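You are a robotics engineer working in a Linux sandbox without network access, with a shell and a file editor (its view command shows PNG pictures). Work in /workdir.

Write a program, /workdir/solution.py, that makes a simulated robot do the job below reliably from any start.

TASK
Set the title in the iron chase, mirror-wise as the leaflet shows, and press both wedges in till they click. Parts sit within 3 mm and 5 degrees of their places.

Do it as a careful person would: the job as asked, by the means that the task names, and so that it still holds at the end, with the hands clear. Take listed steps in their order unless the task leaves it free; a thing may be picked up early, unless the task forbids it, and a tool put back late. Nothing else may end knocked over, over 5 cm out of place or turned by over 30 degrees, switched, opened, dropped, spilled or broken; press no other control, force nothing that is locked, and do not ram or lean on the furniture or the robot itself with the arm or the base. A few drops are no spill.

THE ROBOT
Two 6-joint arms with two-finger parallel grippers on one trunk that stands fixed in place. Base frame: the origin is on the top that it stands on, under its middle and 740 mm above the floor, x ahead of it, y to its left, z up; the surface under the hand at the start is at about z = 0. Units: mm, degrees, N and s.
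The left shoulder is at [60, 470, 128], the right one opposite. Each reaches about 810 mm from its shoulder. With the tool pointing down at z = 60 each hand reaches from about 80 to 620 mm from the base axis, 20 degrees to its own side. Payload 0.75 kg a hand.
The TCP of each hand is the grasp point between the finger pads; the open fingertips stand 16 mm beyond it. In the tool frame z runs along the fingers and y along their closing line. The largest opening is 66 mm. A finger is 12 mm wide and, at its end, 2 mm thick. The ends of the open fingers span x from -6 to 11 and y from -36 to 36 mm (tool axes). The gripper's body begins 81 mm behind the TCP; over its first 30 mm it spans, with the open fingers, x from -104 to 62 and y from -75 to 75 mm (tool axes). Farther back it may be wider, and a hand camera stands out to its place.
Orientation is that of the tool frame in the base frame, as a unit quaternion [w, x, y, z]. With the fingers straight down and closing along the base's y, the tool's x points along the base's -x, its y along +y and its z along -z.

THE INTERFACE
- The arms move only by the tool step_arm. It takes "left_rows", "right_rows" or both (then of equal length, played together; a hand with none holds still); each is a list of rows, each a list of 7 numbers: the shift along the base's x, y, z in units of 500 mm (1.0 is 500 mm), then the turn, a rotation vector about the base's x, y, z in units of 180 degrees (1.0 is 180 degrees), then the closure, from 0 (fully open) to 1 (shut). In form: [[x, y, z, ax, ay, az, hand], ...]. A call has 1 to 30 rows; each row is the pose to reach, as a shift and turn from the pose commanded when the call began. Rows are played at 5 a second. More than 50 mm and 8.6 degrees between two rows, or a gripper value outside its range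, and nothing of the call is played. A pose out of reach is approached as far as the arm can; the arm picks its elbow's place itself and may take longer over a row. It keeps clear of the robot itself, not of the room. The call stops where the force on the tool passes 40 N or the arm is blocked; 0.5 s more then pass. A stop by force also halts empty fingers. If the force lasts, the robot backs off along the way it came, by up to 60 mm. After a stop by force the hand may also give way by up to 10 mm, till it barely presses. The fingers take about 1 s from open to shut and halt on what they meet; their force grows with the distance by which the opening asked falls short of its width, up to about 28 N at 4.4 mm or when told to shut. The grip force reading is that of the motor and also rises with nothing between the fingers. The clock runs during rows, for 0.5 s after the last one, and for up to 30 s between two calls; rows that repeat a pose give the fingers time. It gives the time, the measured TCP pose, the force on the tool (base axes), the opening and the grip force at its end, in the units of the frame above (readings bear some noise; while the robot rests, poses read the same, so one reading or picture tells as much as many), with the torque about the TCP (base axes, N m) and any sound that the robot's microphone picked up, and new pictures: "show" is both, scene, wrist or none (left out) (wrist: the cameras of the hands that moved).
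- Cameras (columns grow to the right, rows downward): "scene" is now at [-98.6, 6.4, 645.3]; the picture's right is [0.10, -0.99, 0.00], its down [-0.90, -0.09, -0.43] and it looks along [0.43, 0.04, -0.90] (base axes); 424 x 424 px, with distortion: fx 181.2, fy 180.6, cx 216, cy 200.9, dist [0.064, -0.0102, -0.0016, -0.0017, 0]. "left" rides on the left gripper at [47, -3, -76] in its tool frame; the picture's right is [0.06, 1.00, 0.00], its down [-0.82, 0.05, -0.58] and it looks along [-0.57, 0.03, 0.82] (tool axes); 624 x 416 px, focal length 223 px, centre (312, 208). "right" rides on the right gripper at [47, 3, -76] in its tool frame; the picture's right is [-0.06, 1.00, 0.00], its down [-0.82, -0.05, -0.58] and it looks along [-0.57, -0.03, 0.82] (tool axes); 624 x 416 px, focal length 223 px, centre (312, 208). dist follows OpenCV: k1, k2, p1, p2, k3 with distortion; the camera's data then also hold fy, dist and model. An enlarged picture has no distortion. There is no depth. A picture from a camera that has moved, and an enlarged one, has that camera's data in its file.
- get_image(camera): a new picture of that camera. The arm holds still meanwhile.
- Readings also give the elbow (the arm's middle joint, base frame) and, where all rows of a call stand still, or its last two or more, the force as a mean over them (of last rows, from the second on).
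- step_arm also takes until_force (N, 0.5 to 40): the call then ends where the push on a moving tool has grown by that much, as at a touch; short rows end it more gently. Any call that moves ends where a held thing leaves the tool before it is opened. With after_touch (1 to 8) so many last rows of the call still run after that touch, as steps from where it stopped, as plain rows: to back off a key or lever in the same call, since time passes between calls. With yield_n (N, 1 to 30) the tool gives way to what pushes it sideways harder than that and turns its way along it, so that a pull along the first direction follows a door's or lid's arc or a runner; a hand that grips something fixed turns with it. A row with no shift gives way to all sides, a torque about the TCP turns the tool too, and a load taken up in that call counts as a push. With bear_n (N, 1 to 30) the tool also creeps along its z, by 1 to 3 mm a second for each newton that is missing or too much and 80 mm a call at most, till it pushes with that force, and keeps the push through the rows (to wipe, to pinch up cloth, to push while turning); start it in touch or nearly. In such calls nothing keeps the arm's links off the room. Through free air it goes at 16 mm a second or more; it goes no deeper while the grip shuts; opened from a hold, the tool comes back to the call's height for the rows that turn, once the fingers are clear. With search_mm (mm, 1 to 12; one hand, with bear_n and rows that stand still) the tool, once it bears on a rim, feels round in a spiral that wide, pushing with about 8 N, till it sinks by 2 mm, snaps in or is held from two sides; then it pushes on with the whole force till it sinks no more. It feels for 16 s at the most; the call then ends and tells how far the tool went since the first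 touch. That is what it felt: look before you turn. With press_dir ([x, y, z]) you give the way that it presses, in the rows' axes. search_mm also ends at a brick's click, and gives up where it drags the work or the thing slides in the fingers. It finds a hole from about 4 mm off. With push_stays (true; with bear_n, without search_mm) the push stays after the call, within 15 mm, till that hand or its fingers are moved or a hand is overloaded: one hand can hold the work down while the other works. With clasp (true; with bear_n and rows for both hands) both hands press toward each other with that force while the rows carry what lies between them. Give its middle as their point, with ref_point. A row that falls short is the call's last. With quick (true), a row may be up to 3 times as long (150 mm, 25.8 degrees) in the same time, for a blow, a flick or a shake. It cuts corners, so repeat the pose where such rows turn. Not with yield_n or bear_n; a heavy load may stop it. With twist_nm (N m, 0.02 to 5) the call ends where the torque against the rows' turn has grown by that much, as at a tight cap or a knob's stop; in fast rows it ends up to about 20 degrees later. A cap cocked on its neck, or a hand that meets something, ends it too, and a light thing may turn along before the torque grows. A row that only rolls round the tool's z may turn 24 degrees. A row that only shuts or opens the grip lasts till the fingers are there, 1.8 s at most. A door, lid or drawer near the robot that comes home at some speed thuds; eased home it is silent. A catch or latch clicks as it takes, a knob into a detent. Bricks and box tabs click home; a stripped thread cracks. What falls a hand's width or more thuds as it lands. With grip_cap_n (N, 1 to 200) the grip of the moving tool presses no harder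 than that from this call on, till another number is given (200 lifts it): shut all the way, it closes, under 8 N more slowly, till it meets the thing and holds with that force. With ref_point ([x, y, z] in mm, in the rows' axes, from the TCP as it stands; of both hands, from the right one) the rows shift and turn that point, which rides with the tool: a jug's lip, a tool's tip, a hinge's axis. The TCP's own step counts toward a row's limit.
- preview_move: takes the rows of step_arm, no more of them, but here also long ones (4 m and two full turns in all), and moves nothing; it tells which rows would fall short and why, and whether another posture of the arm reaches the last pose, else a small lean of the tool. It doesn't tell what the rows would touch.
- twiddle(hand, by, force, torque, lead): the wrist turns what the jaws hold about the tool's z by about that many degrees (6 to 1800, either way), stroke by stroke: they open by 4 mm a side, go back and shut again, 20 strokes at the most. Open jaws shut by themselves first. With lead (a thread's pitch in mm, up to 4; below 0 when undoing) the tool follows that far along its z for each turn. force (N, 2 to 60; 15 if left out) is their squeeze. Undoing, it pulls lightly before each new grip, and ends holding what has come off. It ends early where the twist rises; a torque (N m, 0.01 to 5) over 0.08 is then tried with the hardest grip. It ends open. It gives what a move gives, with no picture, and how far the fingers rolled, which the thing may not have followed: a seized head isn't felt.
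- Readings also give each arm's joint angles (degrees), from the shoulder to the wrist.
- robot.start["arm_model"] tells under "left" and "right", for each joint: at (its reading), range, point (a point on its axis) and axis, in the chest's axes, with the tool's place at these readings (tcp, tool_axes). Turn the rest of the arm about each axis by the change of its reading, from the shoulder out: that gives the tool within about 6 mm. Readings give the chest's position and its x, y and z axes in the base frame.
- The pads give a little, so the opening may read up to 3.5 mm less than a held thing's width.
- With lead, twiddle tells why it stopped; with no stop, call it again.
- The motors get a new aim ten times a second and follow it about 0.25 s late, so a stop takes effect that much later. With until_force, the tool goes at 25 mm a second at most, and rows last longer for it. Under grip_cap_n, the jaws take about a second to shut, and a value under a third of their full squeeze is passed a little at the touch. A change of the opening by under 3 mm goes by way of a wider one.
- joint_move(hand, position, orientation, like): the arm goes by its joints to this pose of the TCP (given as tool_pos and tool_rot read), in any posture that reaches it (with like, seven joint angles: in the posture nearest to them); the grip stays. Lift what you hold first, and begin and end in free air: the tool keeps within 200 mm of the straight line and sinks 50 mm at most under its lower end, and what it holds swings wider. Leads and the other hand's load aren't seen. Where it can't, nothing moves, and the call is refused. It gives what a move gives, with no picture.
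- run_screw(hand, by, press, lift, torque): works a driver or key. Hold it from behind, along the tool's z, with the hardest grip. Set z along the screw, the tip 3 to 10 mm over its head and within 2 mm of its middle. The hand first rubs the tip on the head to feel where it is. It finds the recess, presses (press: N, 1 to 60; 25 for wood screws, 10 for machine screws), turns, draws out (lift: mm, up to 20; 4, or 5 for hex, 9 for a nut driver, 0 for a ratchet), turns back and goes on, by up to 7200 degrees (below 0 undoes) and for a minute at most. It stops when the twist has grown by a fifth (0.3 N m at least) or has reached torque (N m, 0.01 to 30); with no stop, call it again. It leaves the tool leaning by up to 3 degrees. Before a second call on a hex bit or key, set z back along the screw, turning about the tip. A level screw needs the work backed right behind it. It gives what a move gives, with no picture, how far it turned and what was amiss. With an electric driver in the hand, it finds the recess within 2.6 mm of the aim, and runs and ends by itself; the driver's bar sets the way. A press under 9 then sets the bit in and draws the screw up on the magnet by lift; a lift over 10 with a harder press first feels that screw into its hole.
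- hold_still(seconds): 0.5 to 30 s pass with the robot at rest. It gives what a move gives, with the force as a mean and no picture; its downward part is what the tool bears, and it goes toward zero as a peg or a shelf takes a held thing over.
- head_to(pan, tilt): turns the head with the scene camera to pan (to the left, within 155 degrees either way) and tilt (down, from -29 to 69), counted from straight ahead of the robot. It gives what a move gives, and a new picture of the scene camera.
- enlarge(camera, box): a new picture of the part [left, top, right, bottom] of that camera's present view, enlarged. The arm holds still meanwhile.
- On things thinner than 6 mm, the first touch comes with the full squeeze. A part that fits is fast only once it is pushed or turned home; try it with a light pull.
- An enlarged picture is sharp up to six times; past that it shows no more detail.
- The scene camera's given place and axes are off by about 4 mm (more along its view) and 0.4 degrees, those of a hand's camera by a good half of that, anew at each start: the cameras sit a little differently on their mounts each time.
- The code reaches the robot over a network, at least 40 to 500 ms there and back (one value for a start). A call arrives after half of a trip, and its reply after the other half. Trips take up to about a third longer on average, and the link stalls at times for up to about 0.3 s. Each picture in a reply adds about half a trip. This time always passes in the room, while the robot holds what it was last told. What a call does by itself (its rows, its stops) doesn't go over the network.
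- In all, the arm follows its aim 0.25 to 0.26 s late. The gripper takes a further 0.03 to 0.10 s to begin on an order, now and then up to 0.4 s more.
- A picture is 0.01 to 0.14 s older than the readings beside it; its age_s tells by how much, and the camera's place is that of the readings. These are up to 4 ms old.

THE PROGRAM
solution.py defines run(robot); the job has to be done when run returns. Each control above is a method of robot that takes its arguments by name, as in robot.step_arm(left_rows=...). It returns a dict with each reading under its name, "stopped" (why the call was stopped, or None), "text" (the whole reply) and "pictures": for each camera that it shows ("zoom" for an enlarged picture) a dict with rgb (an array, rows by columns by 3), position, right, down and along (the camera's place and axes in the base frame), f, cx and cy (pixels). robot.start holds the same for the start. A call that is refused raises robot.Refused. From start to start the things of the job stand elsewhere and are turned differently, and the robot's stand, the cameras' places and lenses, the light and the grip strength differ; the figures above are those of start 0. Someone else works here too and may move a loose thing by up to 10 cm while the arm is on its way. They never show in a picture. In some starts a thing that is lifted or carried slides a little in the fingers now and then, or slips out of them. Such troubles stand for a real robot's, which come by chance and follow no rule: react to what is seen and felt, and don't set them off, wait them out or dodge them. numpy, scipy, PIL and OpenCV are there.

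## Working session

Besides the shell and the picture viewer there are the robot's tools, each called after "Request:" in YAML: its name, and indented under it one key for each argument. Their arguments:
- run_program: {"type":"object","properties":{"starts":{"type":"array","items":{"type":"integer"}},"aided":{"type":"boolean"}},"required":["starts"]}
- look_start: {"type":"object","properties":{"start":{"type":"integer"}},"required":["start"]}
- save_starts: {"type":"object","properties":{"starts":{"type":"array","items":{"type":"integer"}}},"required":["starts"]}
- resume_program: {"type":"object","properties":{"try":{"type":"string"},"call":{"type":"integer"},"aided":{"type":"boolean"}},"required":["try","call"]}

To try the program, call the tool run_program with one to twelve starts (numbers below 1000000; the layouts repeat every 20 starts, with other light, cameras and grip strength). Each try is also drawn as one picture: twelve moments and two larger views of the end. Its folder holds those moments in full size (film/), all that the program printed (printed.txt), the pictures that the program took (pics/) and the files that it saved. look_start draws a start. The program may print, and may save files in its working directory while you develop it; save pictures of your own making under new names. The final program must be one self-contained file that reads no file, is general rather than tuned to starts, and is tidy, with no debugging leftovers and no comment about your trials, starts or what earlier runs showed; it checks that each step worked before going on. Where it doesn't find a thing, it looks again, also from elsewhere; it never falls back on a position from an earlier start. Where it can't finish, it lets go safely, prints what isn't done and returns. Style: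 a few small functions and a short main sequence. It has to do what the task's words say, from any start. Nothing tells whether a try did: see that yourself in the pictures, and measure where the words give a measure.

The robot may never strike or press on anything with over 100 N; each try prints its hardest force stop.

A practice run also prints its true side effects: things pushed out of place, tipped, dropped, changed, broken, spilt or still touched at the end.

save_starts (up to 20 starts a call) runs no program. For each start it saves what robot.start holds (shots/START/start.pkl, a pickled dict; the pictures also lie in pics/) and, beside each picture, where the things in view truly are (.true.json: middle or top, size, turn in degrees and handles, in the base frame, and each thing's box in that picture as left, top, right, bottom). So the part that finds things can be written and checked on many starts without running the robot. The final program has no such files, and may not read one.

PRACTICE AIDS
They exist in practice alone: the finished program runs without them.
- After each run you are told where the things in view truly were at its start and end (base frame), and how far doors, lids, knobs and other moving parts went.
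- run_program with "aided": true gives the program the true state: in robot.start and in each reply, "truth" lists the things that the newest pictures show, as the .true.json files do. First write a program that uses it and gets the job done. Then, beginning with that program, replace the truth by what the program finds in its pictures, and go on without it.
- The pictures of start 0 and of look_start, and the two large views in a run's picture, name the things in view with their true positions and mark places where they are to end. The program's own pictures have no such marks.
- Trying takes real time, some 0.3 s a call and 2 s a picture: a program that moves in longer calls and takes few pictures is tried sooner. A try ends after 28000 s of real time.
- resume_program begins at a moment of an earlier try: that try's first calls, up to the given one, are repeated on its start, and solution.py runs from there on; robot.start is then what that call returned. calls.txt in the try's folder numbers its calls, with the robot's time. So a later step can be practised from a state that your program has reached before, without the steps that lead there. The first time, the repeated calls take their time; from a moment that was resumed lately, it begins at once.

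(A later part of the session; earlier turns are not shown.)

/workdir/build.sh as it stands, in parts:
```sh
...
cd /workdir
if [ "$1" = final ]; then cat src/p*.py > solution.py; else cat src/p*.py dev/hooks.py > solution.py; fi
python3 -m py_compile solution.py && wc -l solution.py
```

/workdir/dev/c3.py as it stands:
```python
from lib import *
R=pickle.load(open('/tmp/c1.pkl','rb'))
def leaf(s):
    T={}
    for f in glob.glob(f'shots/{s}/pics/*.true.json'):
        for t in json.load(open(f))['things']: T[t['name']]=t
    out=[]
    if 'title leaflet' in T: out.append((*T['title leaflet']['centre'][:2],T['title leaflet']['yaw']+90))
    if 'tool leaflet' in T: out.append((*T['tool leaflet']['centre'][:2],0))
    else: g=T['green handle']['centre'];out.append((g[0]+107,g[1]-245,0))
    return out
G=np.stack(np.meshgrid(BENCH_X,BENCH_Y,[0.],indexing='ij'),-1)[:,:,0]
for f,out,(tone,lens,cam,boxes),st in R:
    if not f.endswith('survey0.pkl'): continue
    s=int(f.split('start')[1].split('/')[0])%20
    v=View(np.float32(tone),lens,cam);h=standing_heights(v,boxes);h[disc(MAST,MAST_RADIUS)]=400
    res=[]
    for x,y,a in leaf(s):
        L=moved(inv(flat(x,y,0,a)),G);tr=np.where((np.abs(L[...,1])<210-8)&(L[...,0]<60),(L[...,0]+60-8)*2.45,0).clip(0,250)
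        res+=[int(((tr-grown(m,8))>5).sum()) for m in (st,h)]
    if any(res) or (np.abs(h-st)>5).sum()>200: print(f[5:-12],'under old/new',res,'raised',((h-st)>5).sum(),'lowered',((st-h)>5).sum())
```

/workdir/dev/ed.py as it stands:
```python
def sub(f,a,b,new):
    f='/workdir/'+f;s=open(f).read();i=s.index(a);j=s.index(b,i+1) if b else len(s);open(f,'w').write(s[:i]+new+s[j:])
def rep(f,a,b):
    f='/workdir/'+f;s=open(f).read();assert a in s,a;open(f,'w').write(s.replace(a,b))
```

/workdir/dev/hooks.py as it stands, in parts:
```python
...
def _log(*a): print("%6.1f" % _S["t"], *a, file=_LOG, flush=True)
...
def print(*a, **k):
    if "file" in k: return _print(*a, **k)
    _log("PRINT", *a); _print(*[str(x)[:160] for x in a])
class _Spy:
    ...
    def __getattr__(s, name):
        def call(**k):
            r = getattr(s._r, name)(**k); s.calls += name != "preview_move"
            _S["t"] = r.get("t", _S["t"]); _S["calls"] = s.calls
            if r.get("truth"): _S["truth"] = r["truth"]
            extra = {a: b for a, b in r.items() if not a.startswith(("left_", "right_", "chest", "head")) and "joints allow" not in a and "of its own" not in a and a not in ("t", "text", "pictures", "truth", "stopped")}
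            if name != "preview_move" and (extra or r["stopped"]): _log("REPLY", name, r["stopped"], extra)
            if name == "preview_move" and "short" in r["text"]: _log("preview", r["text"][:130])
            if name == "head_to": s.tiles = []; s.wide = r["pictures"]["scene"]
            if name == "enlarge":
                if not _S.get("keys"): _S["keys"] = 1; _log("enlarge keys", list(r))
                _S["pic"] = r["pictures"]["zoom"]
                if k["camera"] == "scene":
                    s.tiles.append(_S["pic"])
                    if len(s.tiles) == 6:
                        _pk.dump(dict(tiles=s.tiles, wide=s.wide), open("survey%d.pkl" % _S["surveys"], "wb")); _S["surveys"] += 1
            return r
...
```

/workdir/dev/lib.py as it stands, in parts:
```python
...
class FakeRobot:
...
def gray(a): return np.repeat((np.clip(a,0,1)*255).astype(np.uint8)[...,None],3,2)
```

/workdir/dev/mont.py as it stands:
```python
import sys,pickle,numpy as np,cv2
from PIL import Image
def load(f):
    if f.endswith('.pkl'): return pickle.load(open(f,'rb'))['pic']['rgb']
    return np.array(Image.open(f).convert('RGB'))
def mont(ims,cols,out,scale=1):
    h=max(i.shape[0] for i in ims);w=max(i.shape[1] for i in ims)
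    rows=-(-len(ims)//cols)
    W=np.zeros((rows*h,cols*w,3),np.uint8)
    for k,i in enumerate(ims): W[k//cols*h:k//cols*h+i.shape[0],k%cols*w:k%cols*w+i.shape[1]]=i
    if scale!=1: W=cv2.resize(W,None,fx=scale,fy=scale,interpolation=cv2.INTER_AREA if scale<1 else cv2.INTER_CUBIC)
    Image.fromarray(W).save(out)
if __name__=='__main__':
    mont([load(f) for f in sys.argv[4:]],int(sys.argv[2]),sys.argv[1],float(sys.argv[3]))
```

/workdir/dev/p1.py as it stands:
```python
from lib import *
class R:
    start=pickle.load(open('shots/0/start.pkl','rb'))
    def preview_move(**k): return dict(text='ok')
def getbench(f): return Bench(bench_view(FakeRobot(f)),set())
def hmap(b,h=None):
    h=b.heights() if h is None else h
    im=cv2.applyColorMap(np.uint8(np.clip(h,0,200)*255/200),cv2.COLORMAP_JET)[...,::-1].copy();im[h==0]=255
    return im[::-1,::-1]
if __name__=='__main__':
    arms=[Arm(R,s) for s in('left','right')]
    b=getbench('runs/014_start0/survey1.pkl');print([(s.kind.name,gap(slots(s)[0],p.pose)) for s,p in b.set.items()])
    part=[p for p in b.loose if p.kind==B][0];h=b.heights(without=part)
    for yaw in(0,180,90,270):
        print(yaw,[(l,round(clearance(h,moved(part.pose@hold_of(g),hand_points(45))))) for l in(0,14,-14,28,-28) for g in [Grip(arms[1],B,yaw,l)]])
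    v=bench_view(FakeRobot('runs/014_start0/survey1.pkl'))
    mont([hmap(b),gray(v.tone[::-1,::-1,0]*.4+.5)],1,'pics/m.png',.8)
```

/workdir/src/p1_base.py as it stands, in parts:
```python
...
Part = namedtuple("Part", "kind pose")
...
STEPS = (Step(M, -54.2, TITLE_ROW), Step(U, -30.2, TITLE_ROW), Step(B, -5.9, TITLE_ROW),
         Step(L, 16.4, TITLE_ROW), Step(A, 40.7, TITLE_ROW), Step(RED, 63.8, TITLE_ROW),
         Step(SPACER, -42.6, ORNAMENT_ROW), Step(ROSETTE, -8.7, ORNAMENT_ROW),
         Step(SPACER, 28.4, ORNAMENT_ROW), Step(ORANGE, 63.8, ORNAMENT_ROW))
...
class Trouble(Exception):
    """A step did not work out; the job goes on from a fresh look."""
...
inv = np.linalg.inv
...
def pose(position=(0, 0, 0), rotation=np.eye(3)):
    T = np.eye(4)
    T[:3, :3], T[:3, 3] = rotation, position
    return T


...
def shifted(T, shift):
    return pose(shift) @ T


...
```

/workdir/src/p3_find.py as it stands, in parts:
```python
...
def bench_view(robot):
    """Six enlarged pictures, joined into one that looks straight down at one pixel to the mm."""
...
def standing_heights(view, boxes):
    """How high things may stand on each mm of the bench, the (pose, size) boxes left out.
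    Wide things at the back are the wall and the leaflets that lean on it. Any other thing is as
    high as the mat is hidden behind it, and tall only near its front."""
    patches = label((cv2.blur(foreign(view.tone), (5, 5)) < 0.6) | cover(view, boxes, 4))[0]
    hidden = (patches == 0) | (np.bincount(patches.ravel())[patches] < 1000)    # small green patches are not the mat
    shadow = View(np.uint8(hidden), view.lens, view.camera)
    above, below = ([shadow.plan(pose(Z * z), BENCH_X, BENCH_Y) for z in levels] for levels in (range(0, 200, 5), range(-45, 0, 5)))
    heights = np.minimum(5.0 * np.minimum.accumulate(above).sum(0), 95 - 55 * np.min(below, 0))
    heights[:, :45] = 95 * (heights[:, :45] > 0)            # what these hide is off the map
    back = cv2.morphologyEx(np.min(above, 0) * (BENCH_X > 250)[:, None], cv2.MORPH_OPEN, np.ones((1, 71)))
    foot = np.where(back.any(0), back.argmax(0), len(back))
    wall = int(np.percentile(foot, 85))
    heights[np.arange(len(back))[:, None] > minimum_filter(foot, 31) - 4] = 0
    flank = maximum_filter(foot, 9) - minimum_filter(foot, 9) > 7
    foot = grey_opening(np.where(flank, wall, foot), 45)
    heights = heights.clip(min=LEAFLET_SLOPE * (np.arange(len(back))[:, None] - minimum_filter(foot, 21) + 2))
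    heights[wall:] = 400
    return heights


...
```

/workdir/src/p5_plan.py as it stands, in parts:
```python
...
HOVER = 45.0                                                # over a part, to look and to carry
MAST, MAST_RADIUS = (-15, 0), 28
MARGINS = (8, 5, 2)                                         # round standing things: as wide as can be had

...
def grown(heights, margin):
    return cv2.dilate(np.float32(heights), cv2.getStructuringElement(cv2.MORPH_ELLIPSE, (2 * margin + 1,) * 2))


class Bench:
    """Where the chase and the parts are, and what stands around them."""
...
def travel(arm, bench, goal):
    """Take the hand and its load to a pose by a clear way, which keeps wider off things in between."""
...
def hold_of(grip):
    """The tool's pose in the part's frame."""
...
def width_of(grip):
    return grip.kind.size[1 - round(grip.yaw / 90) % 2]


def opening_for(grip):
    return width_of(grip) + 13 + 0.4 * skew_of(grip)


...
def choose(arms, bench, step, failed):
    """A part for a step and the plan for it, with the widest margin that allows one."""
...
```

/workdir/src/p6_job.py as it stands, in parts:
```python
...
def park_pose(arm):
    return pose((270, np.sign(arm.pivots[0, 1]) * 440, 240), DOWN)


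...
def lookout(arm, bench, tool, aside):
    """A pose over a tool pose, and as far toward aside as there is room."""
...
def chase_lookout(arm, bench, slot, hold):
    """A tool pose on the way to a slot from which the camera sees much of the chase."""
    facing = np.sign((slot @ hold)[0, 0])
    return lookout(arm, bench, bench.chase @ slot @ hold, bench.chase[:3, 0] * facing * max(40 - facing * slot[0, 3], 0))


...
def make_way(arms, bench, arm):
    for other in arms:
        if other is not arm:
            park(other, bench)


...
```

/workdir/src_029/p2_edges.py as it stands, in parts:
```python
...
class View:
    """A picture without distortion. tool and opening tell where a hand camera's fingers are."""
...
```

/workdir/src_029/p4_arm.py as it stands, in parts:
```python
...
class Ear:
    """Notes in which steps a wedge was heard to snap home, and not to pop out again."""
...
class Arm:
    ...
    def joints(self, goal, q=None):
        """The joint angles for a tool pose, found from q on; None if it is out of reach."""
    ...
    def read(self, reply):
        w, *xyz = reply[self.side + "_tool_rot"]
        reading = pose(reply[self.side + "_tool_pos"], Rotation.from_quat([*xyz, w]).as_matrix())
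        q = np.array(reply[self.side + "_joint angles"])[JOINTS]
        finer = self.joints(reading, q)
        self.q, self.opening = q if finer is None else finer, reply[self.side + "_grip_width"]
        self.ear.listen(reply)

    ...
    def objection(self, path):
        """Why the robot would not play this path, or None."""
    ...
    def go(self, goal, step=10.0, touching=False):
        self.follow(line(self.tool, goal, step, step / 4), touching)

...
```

```bash
cd /workdir; export OMP_NUM_THREADS=1 OPENBLAS_NUM_THREADS=1; cat > dev/c4.py <<'EOF'
from lib import *
R={r[0]:r for r in pickle.load(open('/tmp/c1.pkl','rb'))}
ims=[]
for a in sys.argv[1:]:
    f,out,(tone,lens,cam,boxes),st=R[f'runs/{a}/survey0.pkl']
    v=View(np.float32(tone),lens,cam);h=standing_heights(v,boxes)
    for m in (gray(v.tone[...,0]*.5+.5),)+tuple(cv2.applyColorMap(np.uint8(np.clip(x,0,255)),cv2.COLORMAP_JET)[...,::-1] for x in (st,h)): ims.append(m[::-1,::-1][:450,520:].copy())
mont(ims,3,'pics/m.png',.9)
EOF
python3 dev/c4.py 029_start109 029_start111 029_start106; cat dev/p3.py
```

```text
"""offline plan, with travel, for every part of saved surveys"""
from p1 import *
import re
fs={}
for f in sorted(glob.glob('runs/008_*/survey.pkl')+glob.glob('runs/*/survey0.pkl')): fs[int(re.search(r'start(\d+)',f)[1])%20]=f
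def _f(self,path,touching=False):
    if self.objection(path): raise Trouble('objection')
    q=self.q
    for T in path: q=self.joints(T,q)
    self.q=q;self.command=self.tool
Arm.follow=_f
for s,f in sorted(fs.items()):
    if sys.argv[1:] and str(s) not in sys.argv[1:]: continue
    R.start=pickle.load(open(f'shots/{s}/start.pkl','rb'));arms=[Arm(R,x) for x in('left','right')];b=getbench(f);o=[];t0=time.time()
    for a in arms: a.q=a.joints(park_pose(a))
    for st in STEPS:
        t=st.kind.name.split()[-1][:3]+':'
        try:
            while st not in b.set:
                part,g,sl,sp=choose(arms,b,st,Counter());a=g.arm
                t+='%s%d%s%s%s'%(a.side[0],g.yaw,'L%d'%g.lean if g.lean else '','M%d'%b.margin if b.margin<8 else '','' if sp is None else '*')
                for x in arms:
                    if x is not a: park(x,b)
                a.opening=opening_for(g);h=hold_of(g);travel(a,b,shifted(part.pose@h,Z*HOVER));b.loose=[p for p in b.loose if p is not part]
                a.load=Part(part.kind,inv(h));a.opening=width_of(g)
                if sp is None:
                    travel(a,b,lookout(a,b,sl))
                    a.go(b.chase@sl@h);a.go(shifted(a.tool,Z*35));b.set[st]=Part(st.kind,sl)
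                else: travel(a,b,shifted(sp,Z*HOVER)@h);b.loose.append(Part(st.kind,sp))
                a.load=None
        except Trouble as e:
            t+=' FAIL(%s)'%e
            for a in arms: a.q=a.joints(park_pose(a));a.load=None
        o.append(t)
    print(s,*o,'%.0fs'%(time.time()-t0),flush=True)
```

View /workdir/pics/m.png

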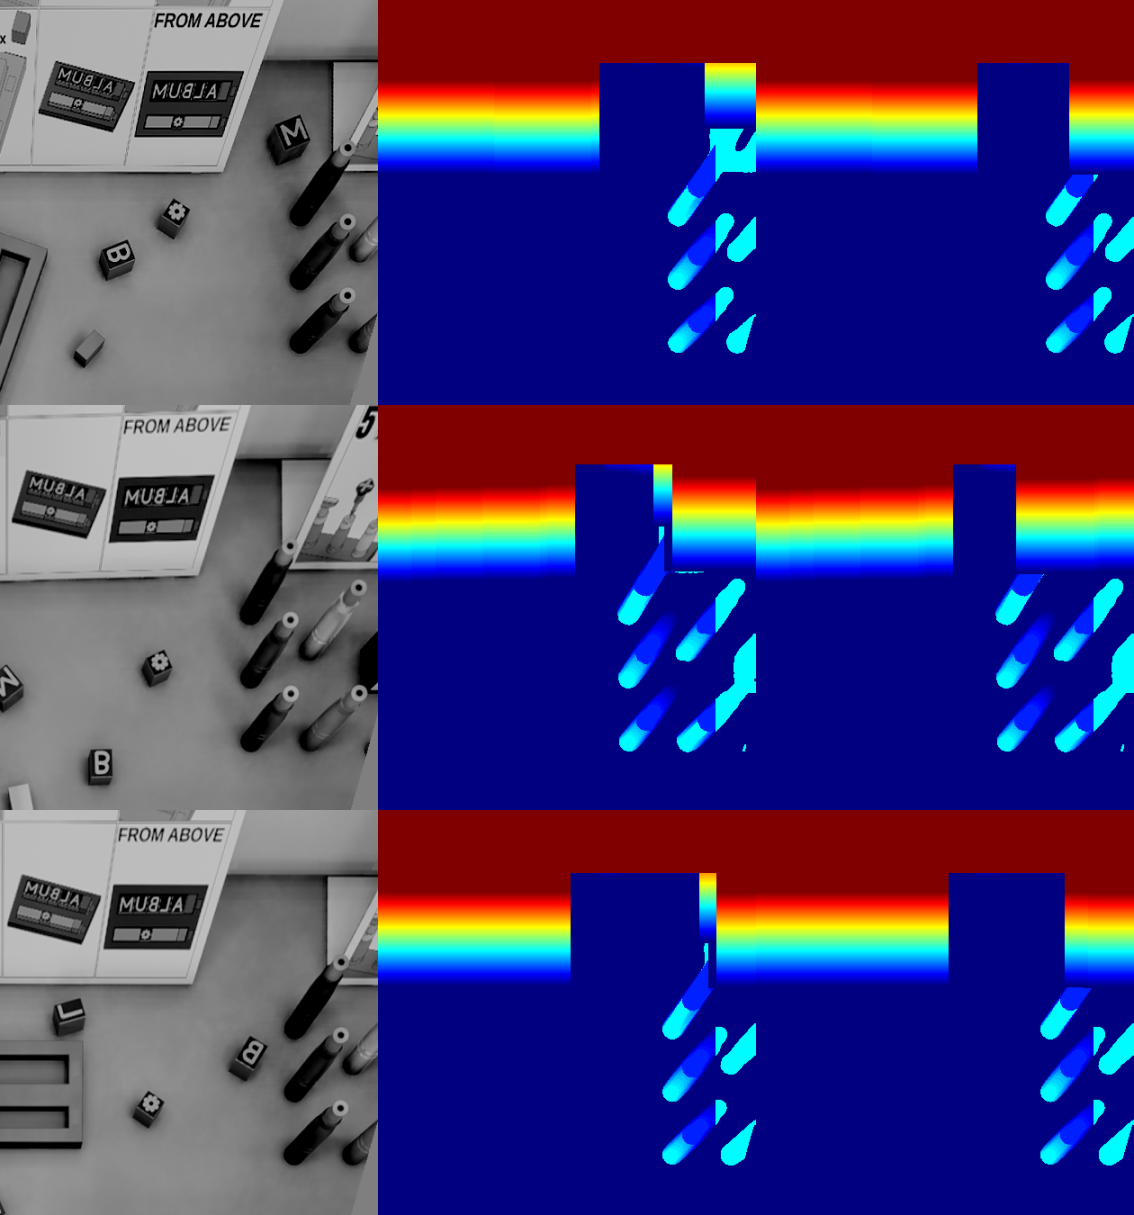

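```bash
cd /workdir; export OMP_NUM_THREADS=1 OPENBLAS_NUM_THREADS=1; cat dev/p1.py
```

```text
from lib import *
class R:
    start=pickle.load(open('shots/0/start.pkl','rb'))
    def preview_move(**k): return dict(text='ok')
def getbench(f): return Bench(bench_view(FakeRobot(f)),set())
def hmap(b,h=None):
    h=b.heights() if h is None else h
    im=cv2.applyColorMap(np.uint8(np.clip(h,0,200)*255/200),cv2.COLORMAP_JET)[...,::-1].copy();im[h==0]=255
    return im[::-1,::-1]
if __name__=='__main__':
    arms=[Arm(R,s) for s in('left','right')]
    b=getbench('runs/014_start0/survey1.pkl');print([(s.kind.name,gap(slots(s)[0],p.pose)) for s,p in b.set.items()])
    part=[p for p in b.loose if p.kind==B][0];h=b.heights(without=part)
    for yaw in(0,180,90,270):
        print(yaw,[(l,round(clearance(h,moved(part.pose@hold_of(g),hand_points(45))))) for l in(0,14,-14,28,-28) for g in [Grip(arms[1],B,yaw,l)]])
    v=bench_view(FakeRobot('runs/014_start0/survey1.pkl'))
    mont([hmap(b),gray(v.tone[::-1,::-1,0]*.4+.5)],1,'pics/m.png',.8)
```

```bash
cd /workdir; export OMP_NUM_THREADS=1 OPENBLAS_NUM_THREADS=1; cat > dev/p3.py <<'EOF'
"""offline plan, with travel, for every part of saved surveys (no robot body check)"""
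from lib import *
from multiprocessing import Pool
class R:
    start=None
    def preview_move(**k): return dict(text='ok')
fs={}
for f in sorted(glob.glob('runs/02[34579]_*/survey0.pkl')+glob.glob('runs/03*/survey0.pkl')): fs[int(re.search(r'start(\d+)',f)[1])%20]=f
def _f(self,path,touching=False):
    if self.objection(path): raise Trouble('objection')
    q=self.q
    for T in path: q=self.joints(T,q)
    self.q=q;self.command=self.tool
Arm.follow=_f;Arm.anchor=lambda self:setattr(self,'command',self.tool)
def one(s):
    f=fs[s];R.start=pickle.load(open(f'shots/{s}/start.pkl','rb'));arms=[Arm(R,x,Ear()) for x in('left','right')];b=Bench(bench_view(FakeRobot(f)));o=[];t0=time.time()
    for a in arms: a.q=a.joints(park_pose(a))
    for st in STEPS:
        t=st.kind.name.split()[-1][:3]+':'
        try:
            while st not in b.set:
                part,g,sl,sp=choose(arms,b,st,Counter());a=g.arm
                t+='%s%d%s%s%s'%(a.side[0],g.yaw,'L%d'%g.lean if g.lean else '','M%d'%b.margin if b.margin<8 else '','' if sp is None else '*')
                make_way(arms,b,a)
                a.opening=opening_for(g);h=hold_of(g);travel(a,b,shifted(part.pose@h,Z*HOVER));b.loose=[p for p in b.loose if p is not part]
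                a.load=Part(part.kind,inv(h));a.opening=width_of(g)
                if sp is None:
                    travel(a,b,chase_lookout(a,b,sl,h))
                    a.go(b.chase@sl@h);a.go(shifted(a.tool,Z*35));b.set[st]=Part(st.kind,sl)
                else: travel(a,b,lookout(a,b,sp@h,-40*(sp@h)[:3,0]*(1,1,0)));a.go(shifted(sp,Z*30)@h);b.loose.append(Part(st.kind,sp))
                a.load=None
        except Trouble as e:
            t+=' FAIL(%s)'%e
            for a in arms: a.q=a.joints(park_pose(a));a.load=None
        o.append(t)
    return ' '.join([str(s),*o,'%.0fs'%(time.time()-t0)])
if __name__=='__main__':
    for r in Pool(2).imap(one,[int(a) for a in sys.argv[1:]] or sorted(fs)): print(r,flush=True)
EOF
time python3 dev/p3.py
```

```text
0 M:r0 U:l0 B:r285L6*l0 L:l0 A:l180 wed:l0 spa:l180 ros:l0 spa:r0 wed:l180L-24 27s
1 M:r0 U:l180L12 B:r270L12*l0 L:l0 A:l0 wed:r180 spa:r0 ros:r0 spa:l180 wed:l180L12 27s
2 M:r180 U:l180 B:l0L-12 L:l0 A:l180L-12 wed:r0 spa:l180L12 ros:r0 spa:r0 wed:l180 25s
3 M:r0 U:l180 B:r180 L:l0L12 A:l180 wed:r0L-12 spa:l0 ros:r0L12 spa:r0 wed:l0 27s
4 M:r0 U:l180 B:r0 L:l180 A:l180 wed:r0 spa:r0 ros:r0 spa:l0 wed:l0 22s
5 M:r0*l0 U:l0 B:r180 L:l0 A:l0L-12 wed:r0 spa:l180 ros:r0 spa:r0 wed:r0 23s
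6 M:l0 U:l180 B:r90*l0 L:r0 A:l180 wed:r180 spa:l180 ros:r0 spa:r0 wed:r0 28s
7 M:r0*l0 U:l180 B:l0 L:l0 A:l0 wed:l0L-12 spa:l180 ros:l90 spa:l180 wed:l180 27s
8 M:l180 U:l180 B:l180 L:l180L12 A:l0*l180 wed:l180 spa:l0 ros:r0L-12 spa:l180 wed:l0 24s
9 M: FAIL(no way to bring the letter M to its place) U:l0 B:r0 L:l180 A:l180 wed:r0 spa:l270L12*l180 ros:r0 spa:l180 wed:l270L24*l180 32s
10 M:l0 U:l0 B:l0 L:l180L12 A:r0 wed:r0 spa:r180L12 ros:r0 spa:l180L24 wed:l180 24s
11 M:l180 U:l0 B:l0L12 L:l0 A:l180L12 wed:l180 spa:l0 ros:r0*l0 spa:l0 wed:l180 28s
12 M:l180 U:l0L24*l0 B:r180 L:l0 A:l90*r180 wed:r0 spa:l180 ros:r0 spa:l180 wed:l0L-12 34s
13 M:r0 U:l90L12*r0 B:l180 L:r0 A:l180 wed:l180 spa:l0L12 ros:r0 spa:r0 wed:l0L-12 29s
14 M:r180L-12 U:l0 B:r180 L:l0 A:l0L-12 wed:r0 spa:l0 ros:r270L-12 spa:l180 wed:l180 21s
15 M:r0*l0 U:l0 B:l180L12 L:l0 A:l180 wed:l180L-12 spa:l0 ros:r270L-24 spa:l180 wed:l0 21s
16 M:r0 U:l0L-36*l180 B:l0L-12 L:l180L12 A:l180 wed:r0 spa:l0 ros:r0 spa:r0 wed:l180 20s
17 M:r180 U:r180 B:r180 L:l0L-24 A:l0L-12 wed:r0 spa:l0 ros:r0 spa:r0 wed:r0 14s
18 M:r180 U:l180 B:r0 L:l195L18*l0 A:l180L12 wed:l0 spa:r0 ros:r0 spa:l180 wed:l0L12 25s
19 M:l0 U:l270L24*l0 B:l0L24 L:l180 A:l0L-12 wed:r0L12 spa:l0 ros:r355L-30*l0 spa:l0 wed:l180 19s
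real	6m37.896s
user	12m1.386s
sys	0m29.063s
```

```bash
cd /workdir; export OMP_NUM_THREADS=1 OPENBLAS_NUM_THREADS=1; cat > /tmp/e.py <<'EOF'
exec(open('dev/ed.py').read())
rep('src/p3_find.py','''    foot = np.where(back.any(0), back.argmax(0), len(back))
''','''    foot = len(back) - np.minimum.accumulate(back[::-1]).sum(0, int)
''')
EOF
python3 /tmp/e.py; python3 dev/c3.py | awk '$4!="[0," || $5 !~ /^0/ || /[1-9][0-9]*\] raised/ {print}'; python3 dev/c4.py 029_start109 029_start111 027_start57; python3 dev/p3.py 9 19
```

```text
027_start57 under old/new [22, 22, 0, 0] raised 2204 lowered 332
029_start111 under old/new [156, 0] raised 8198 lowered 455
9 M:r170L12M2*l180 U:l0 B:r0 L:l180 A:l180 wed:r0 spa:l270L12*l180 ros:r0 spa:l180 wed:l270L24*l180 41s
19 M:l0 U:l270L24*l0 B:l0L24 L:l180 A:l0L-12 wed:r0L12 spa:l0 ros:r355L-30*l0 spa:l0 wed:l180 32s
```

View /workdir/pics/m.png

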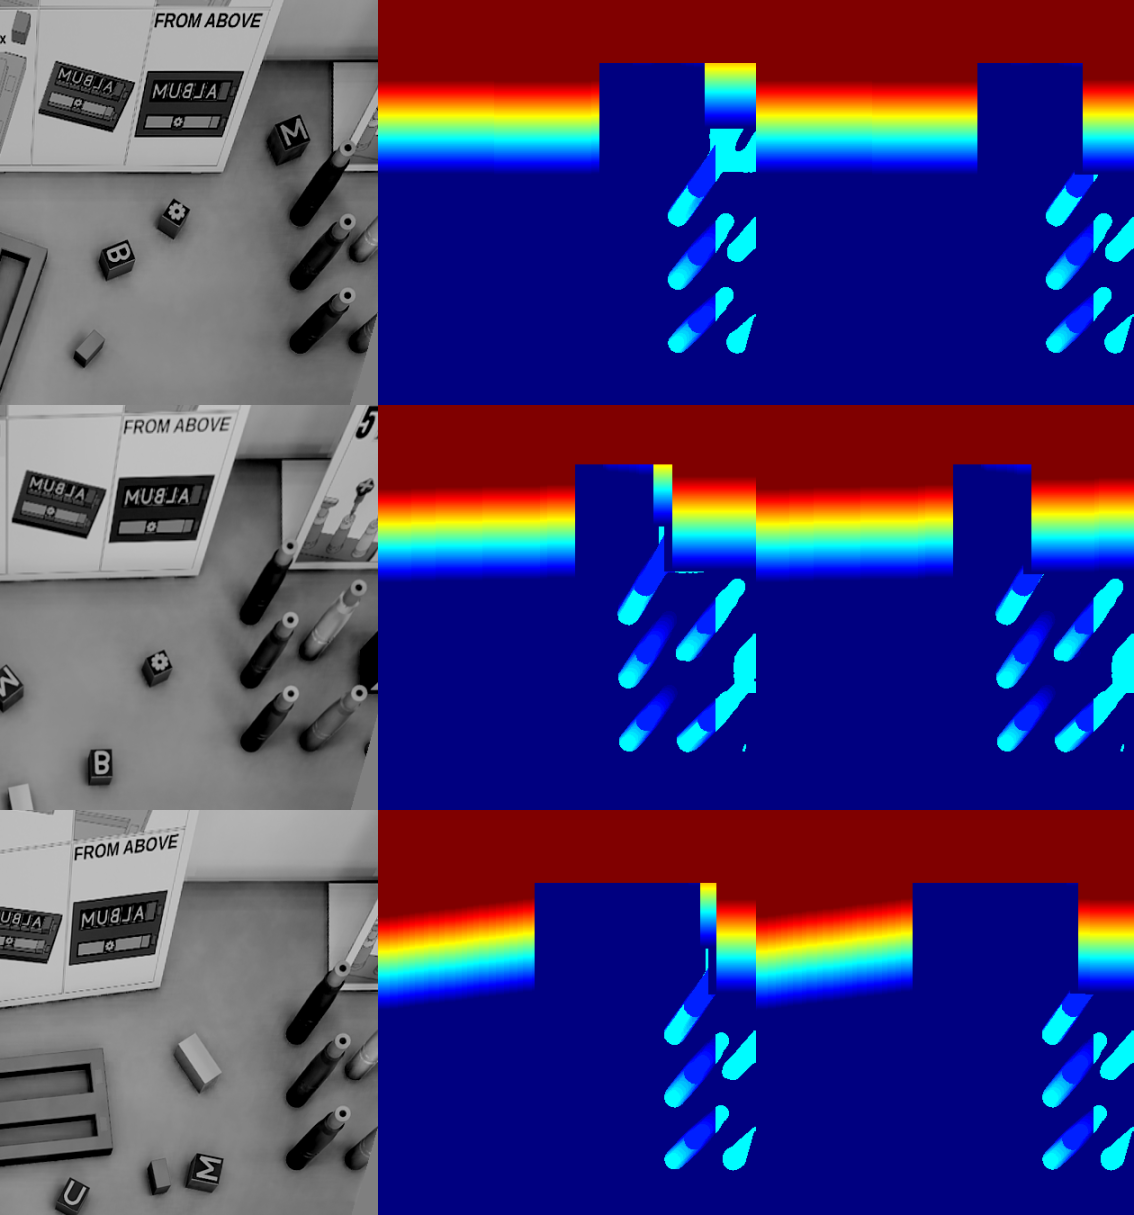

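```bash
cd /workdir; cat > /tmp/e.py <<'EOF'
exec(open('dev/ed.py').read())
rep('src/p5_plan.py','MARGINS = (8, 5, 2)                                         # round standing things: as wide as can be had',
'MARGINS = (8, 5, 2, -3)                                     # round standing things, whose map errs on the wide side')
rep('src/p5_plan.py','''    return cv2.dilate(np.float32(heights), cv2.getStructuringElement(cv2.MORPH_ELLIPSE, (2 * margin + 1,) * 2))''',
'''    brush = cv2.getStructuringElement(cv2.MORPH_ELLIPSE, (2 * abs(margin) + 1,) * 2)
    return (cv2.dilate if margin > 0 else cv2.erode)(np.float32(heights), brush)''')
rep('dev/hooks.py','and "of its own" not in a and','and "of its own" not in a and "stops so far" not in a and')
rep('dev/hooks.py','''if name == "preview_move" and "short" in r["text"]: _log("preview", r["text"][:130])''','''if name == "preview_move" and "short" in r["text"] and _S.get("pv") != _S["t"]: _S["pv"] = _S["t"]; _log("preview", r["text"][:130])''')
EOF
python3 /tmp/e.py; ./build.sh
```

```text
1504 solution.py
```

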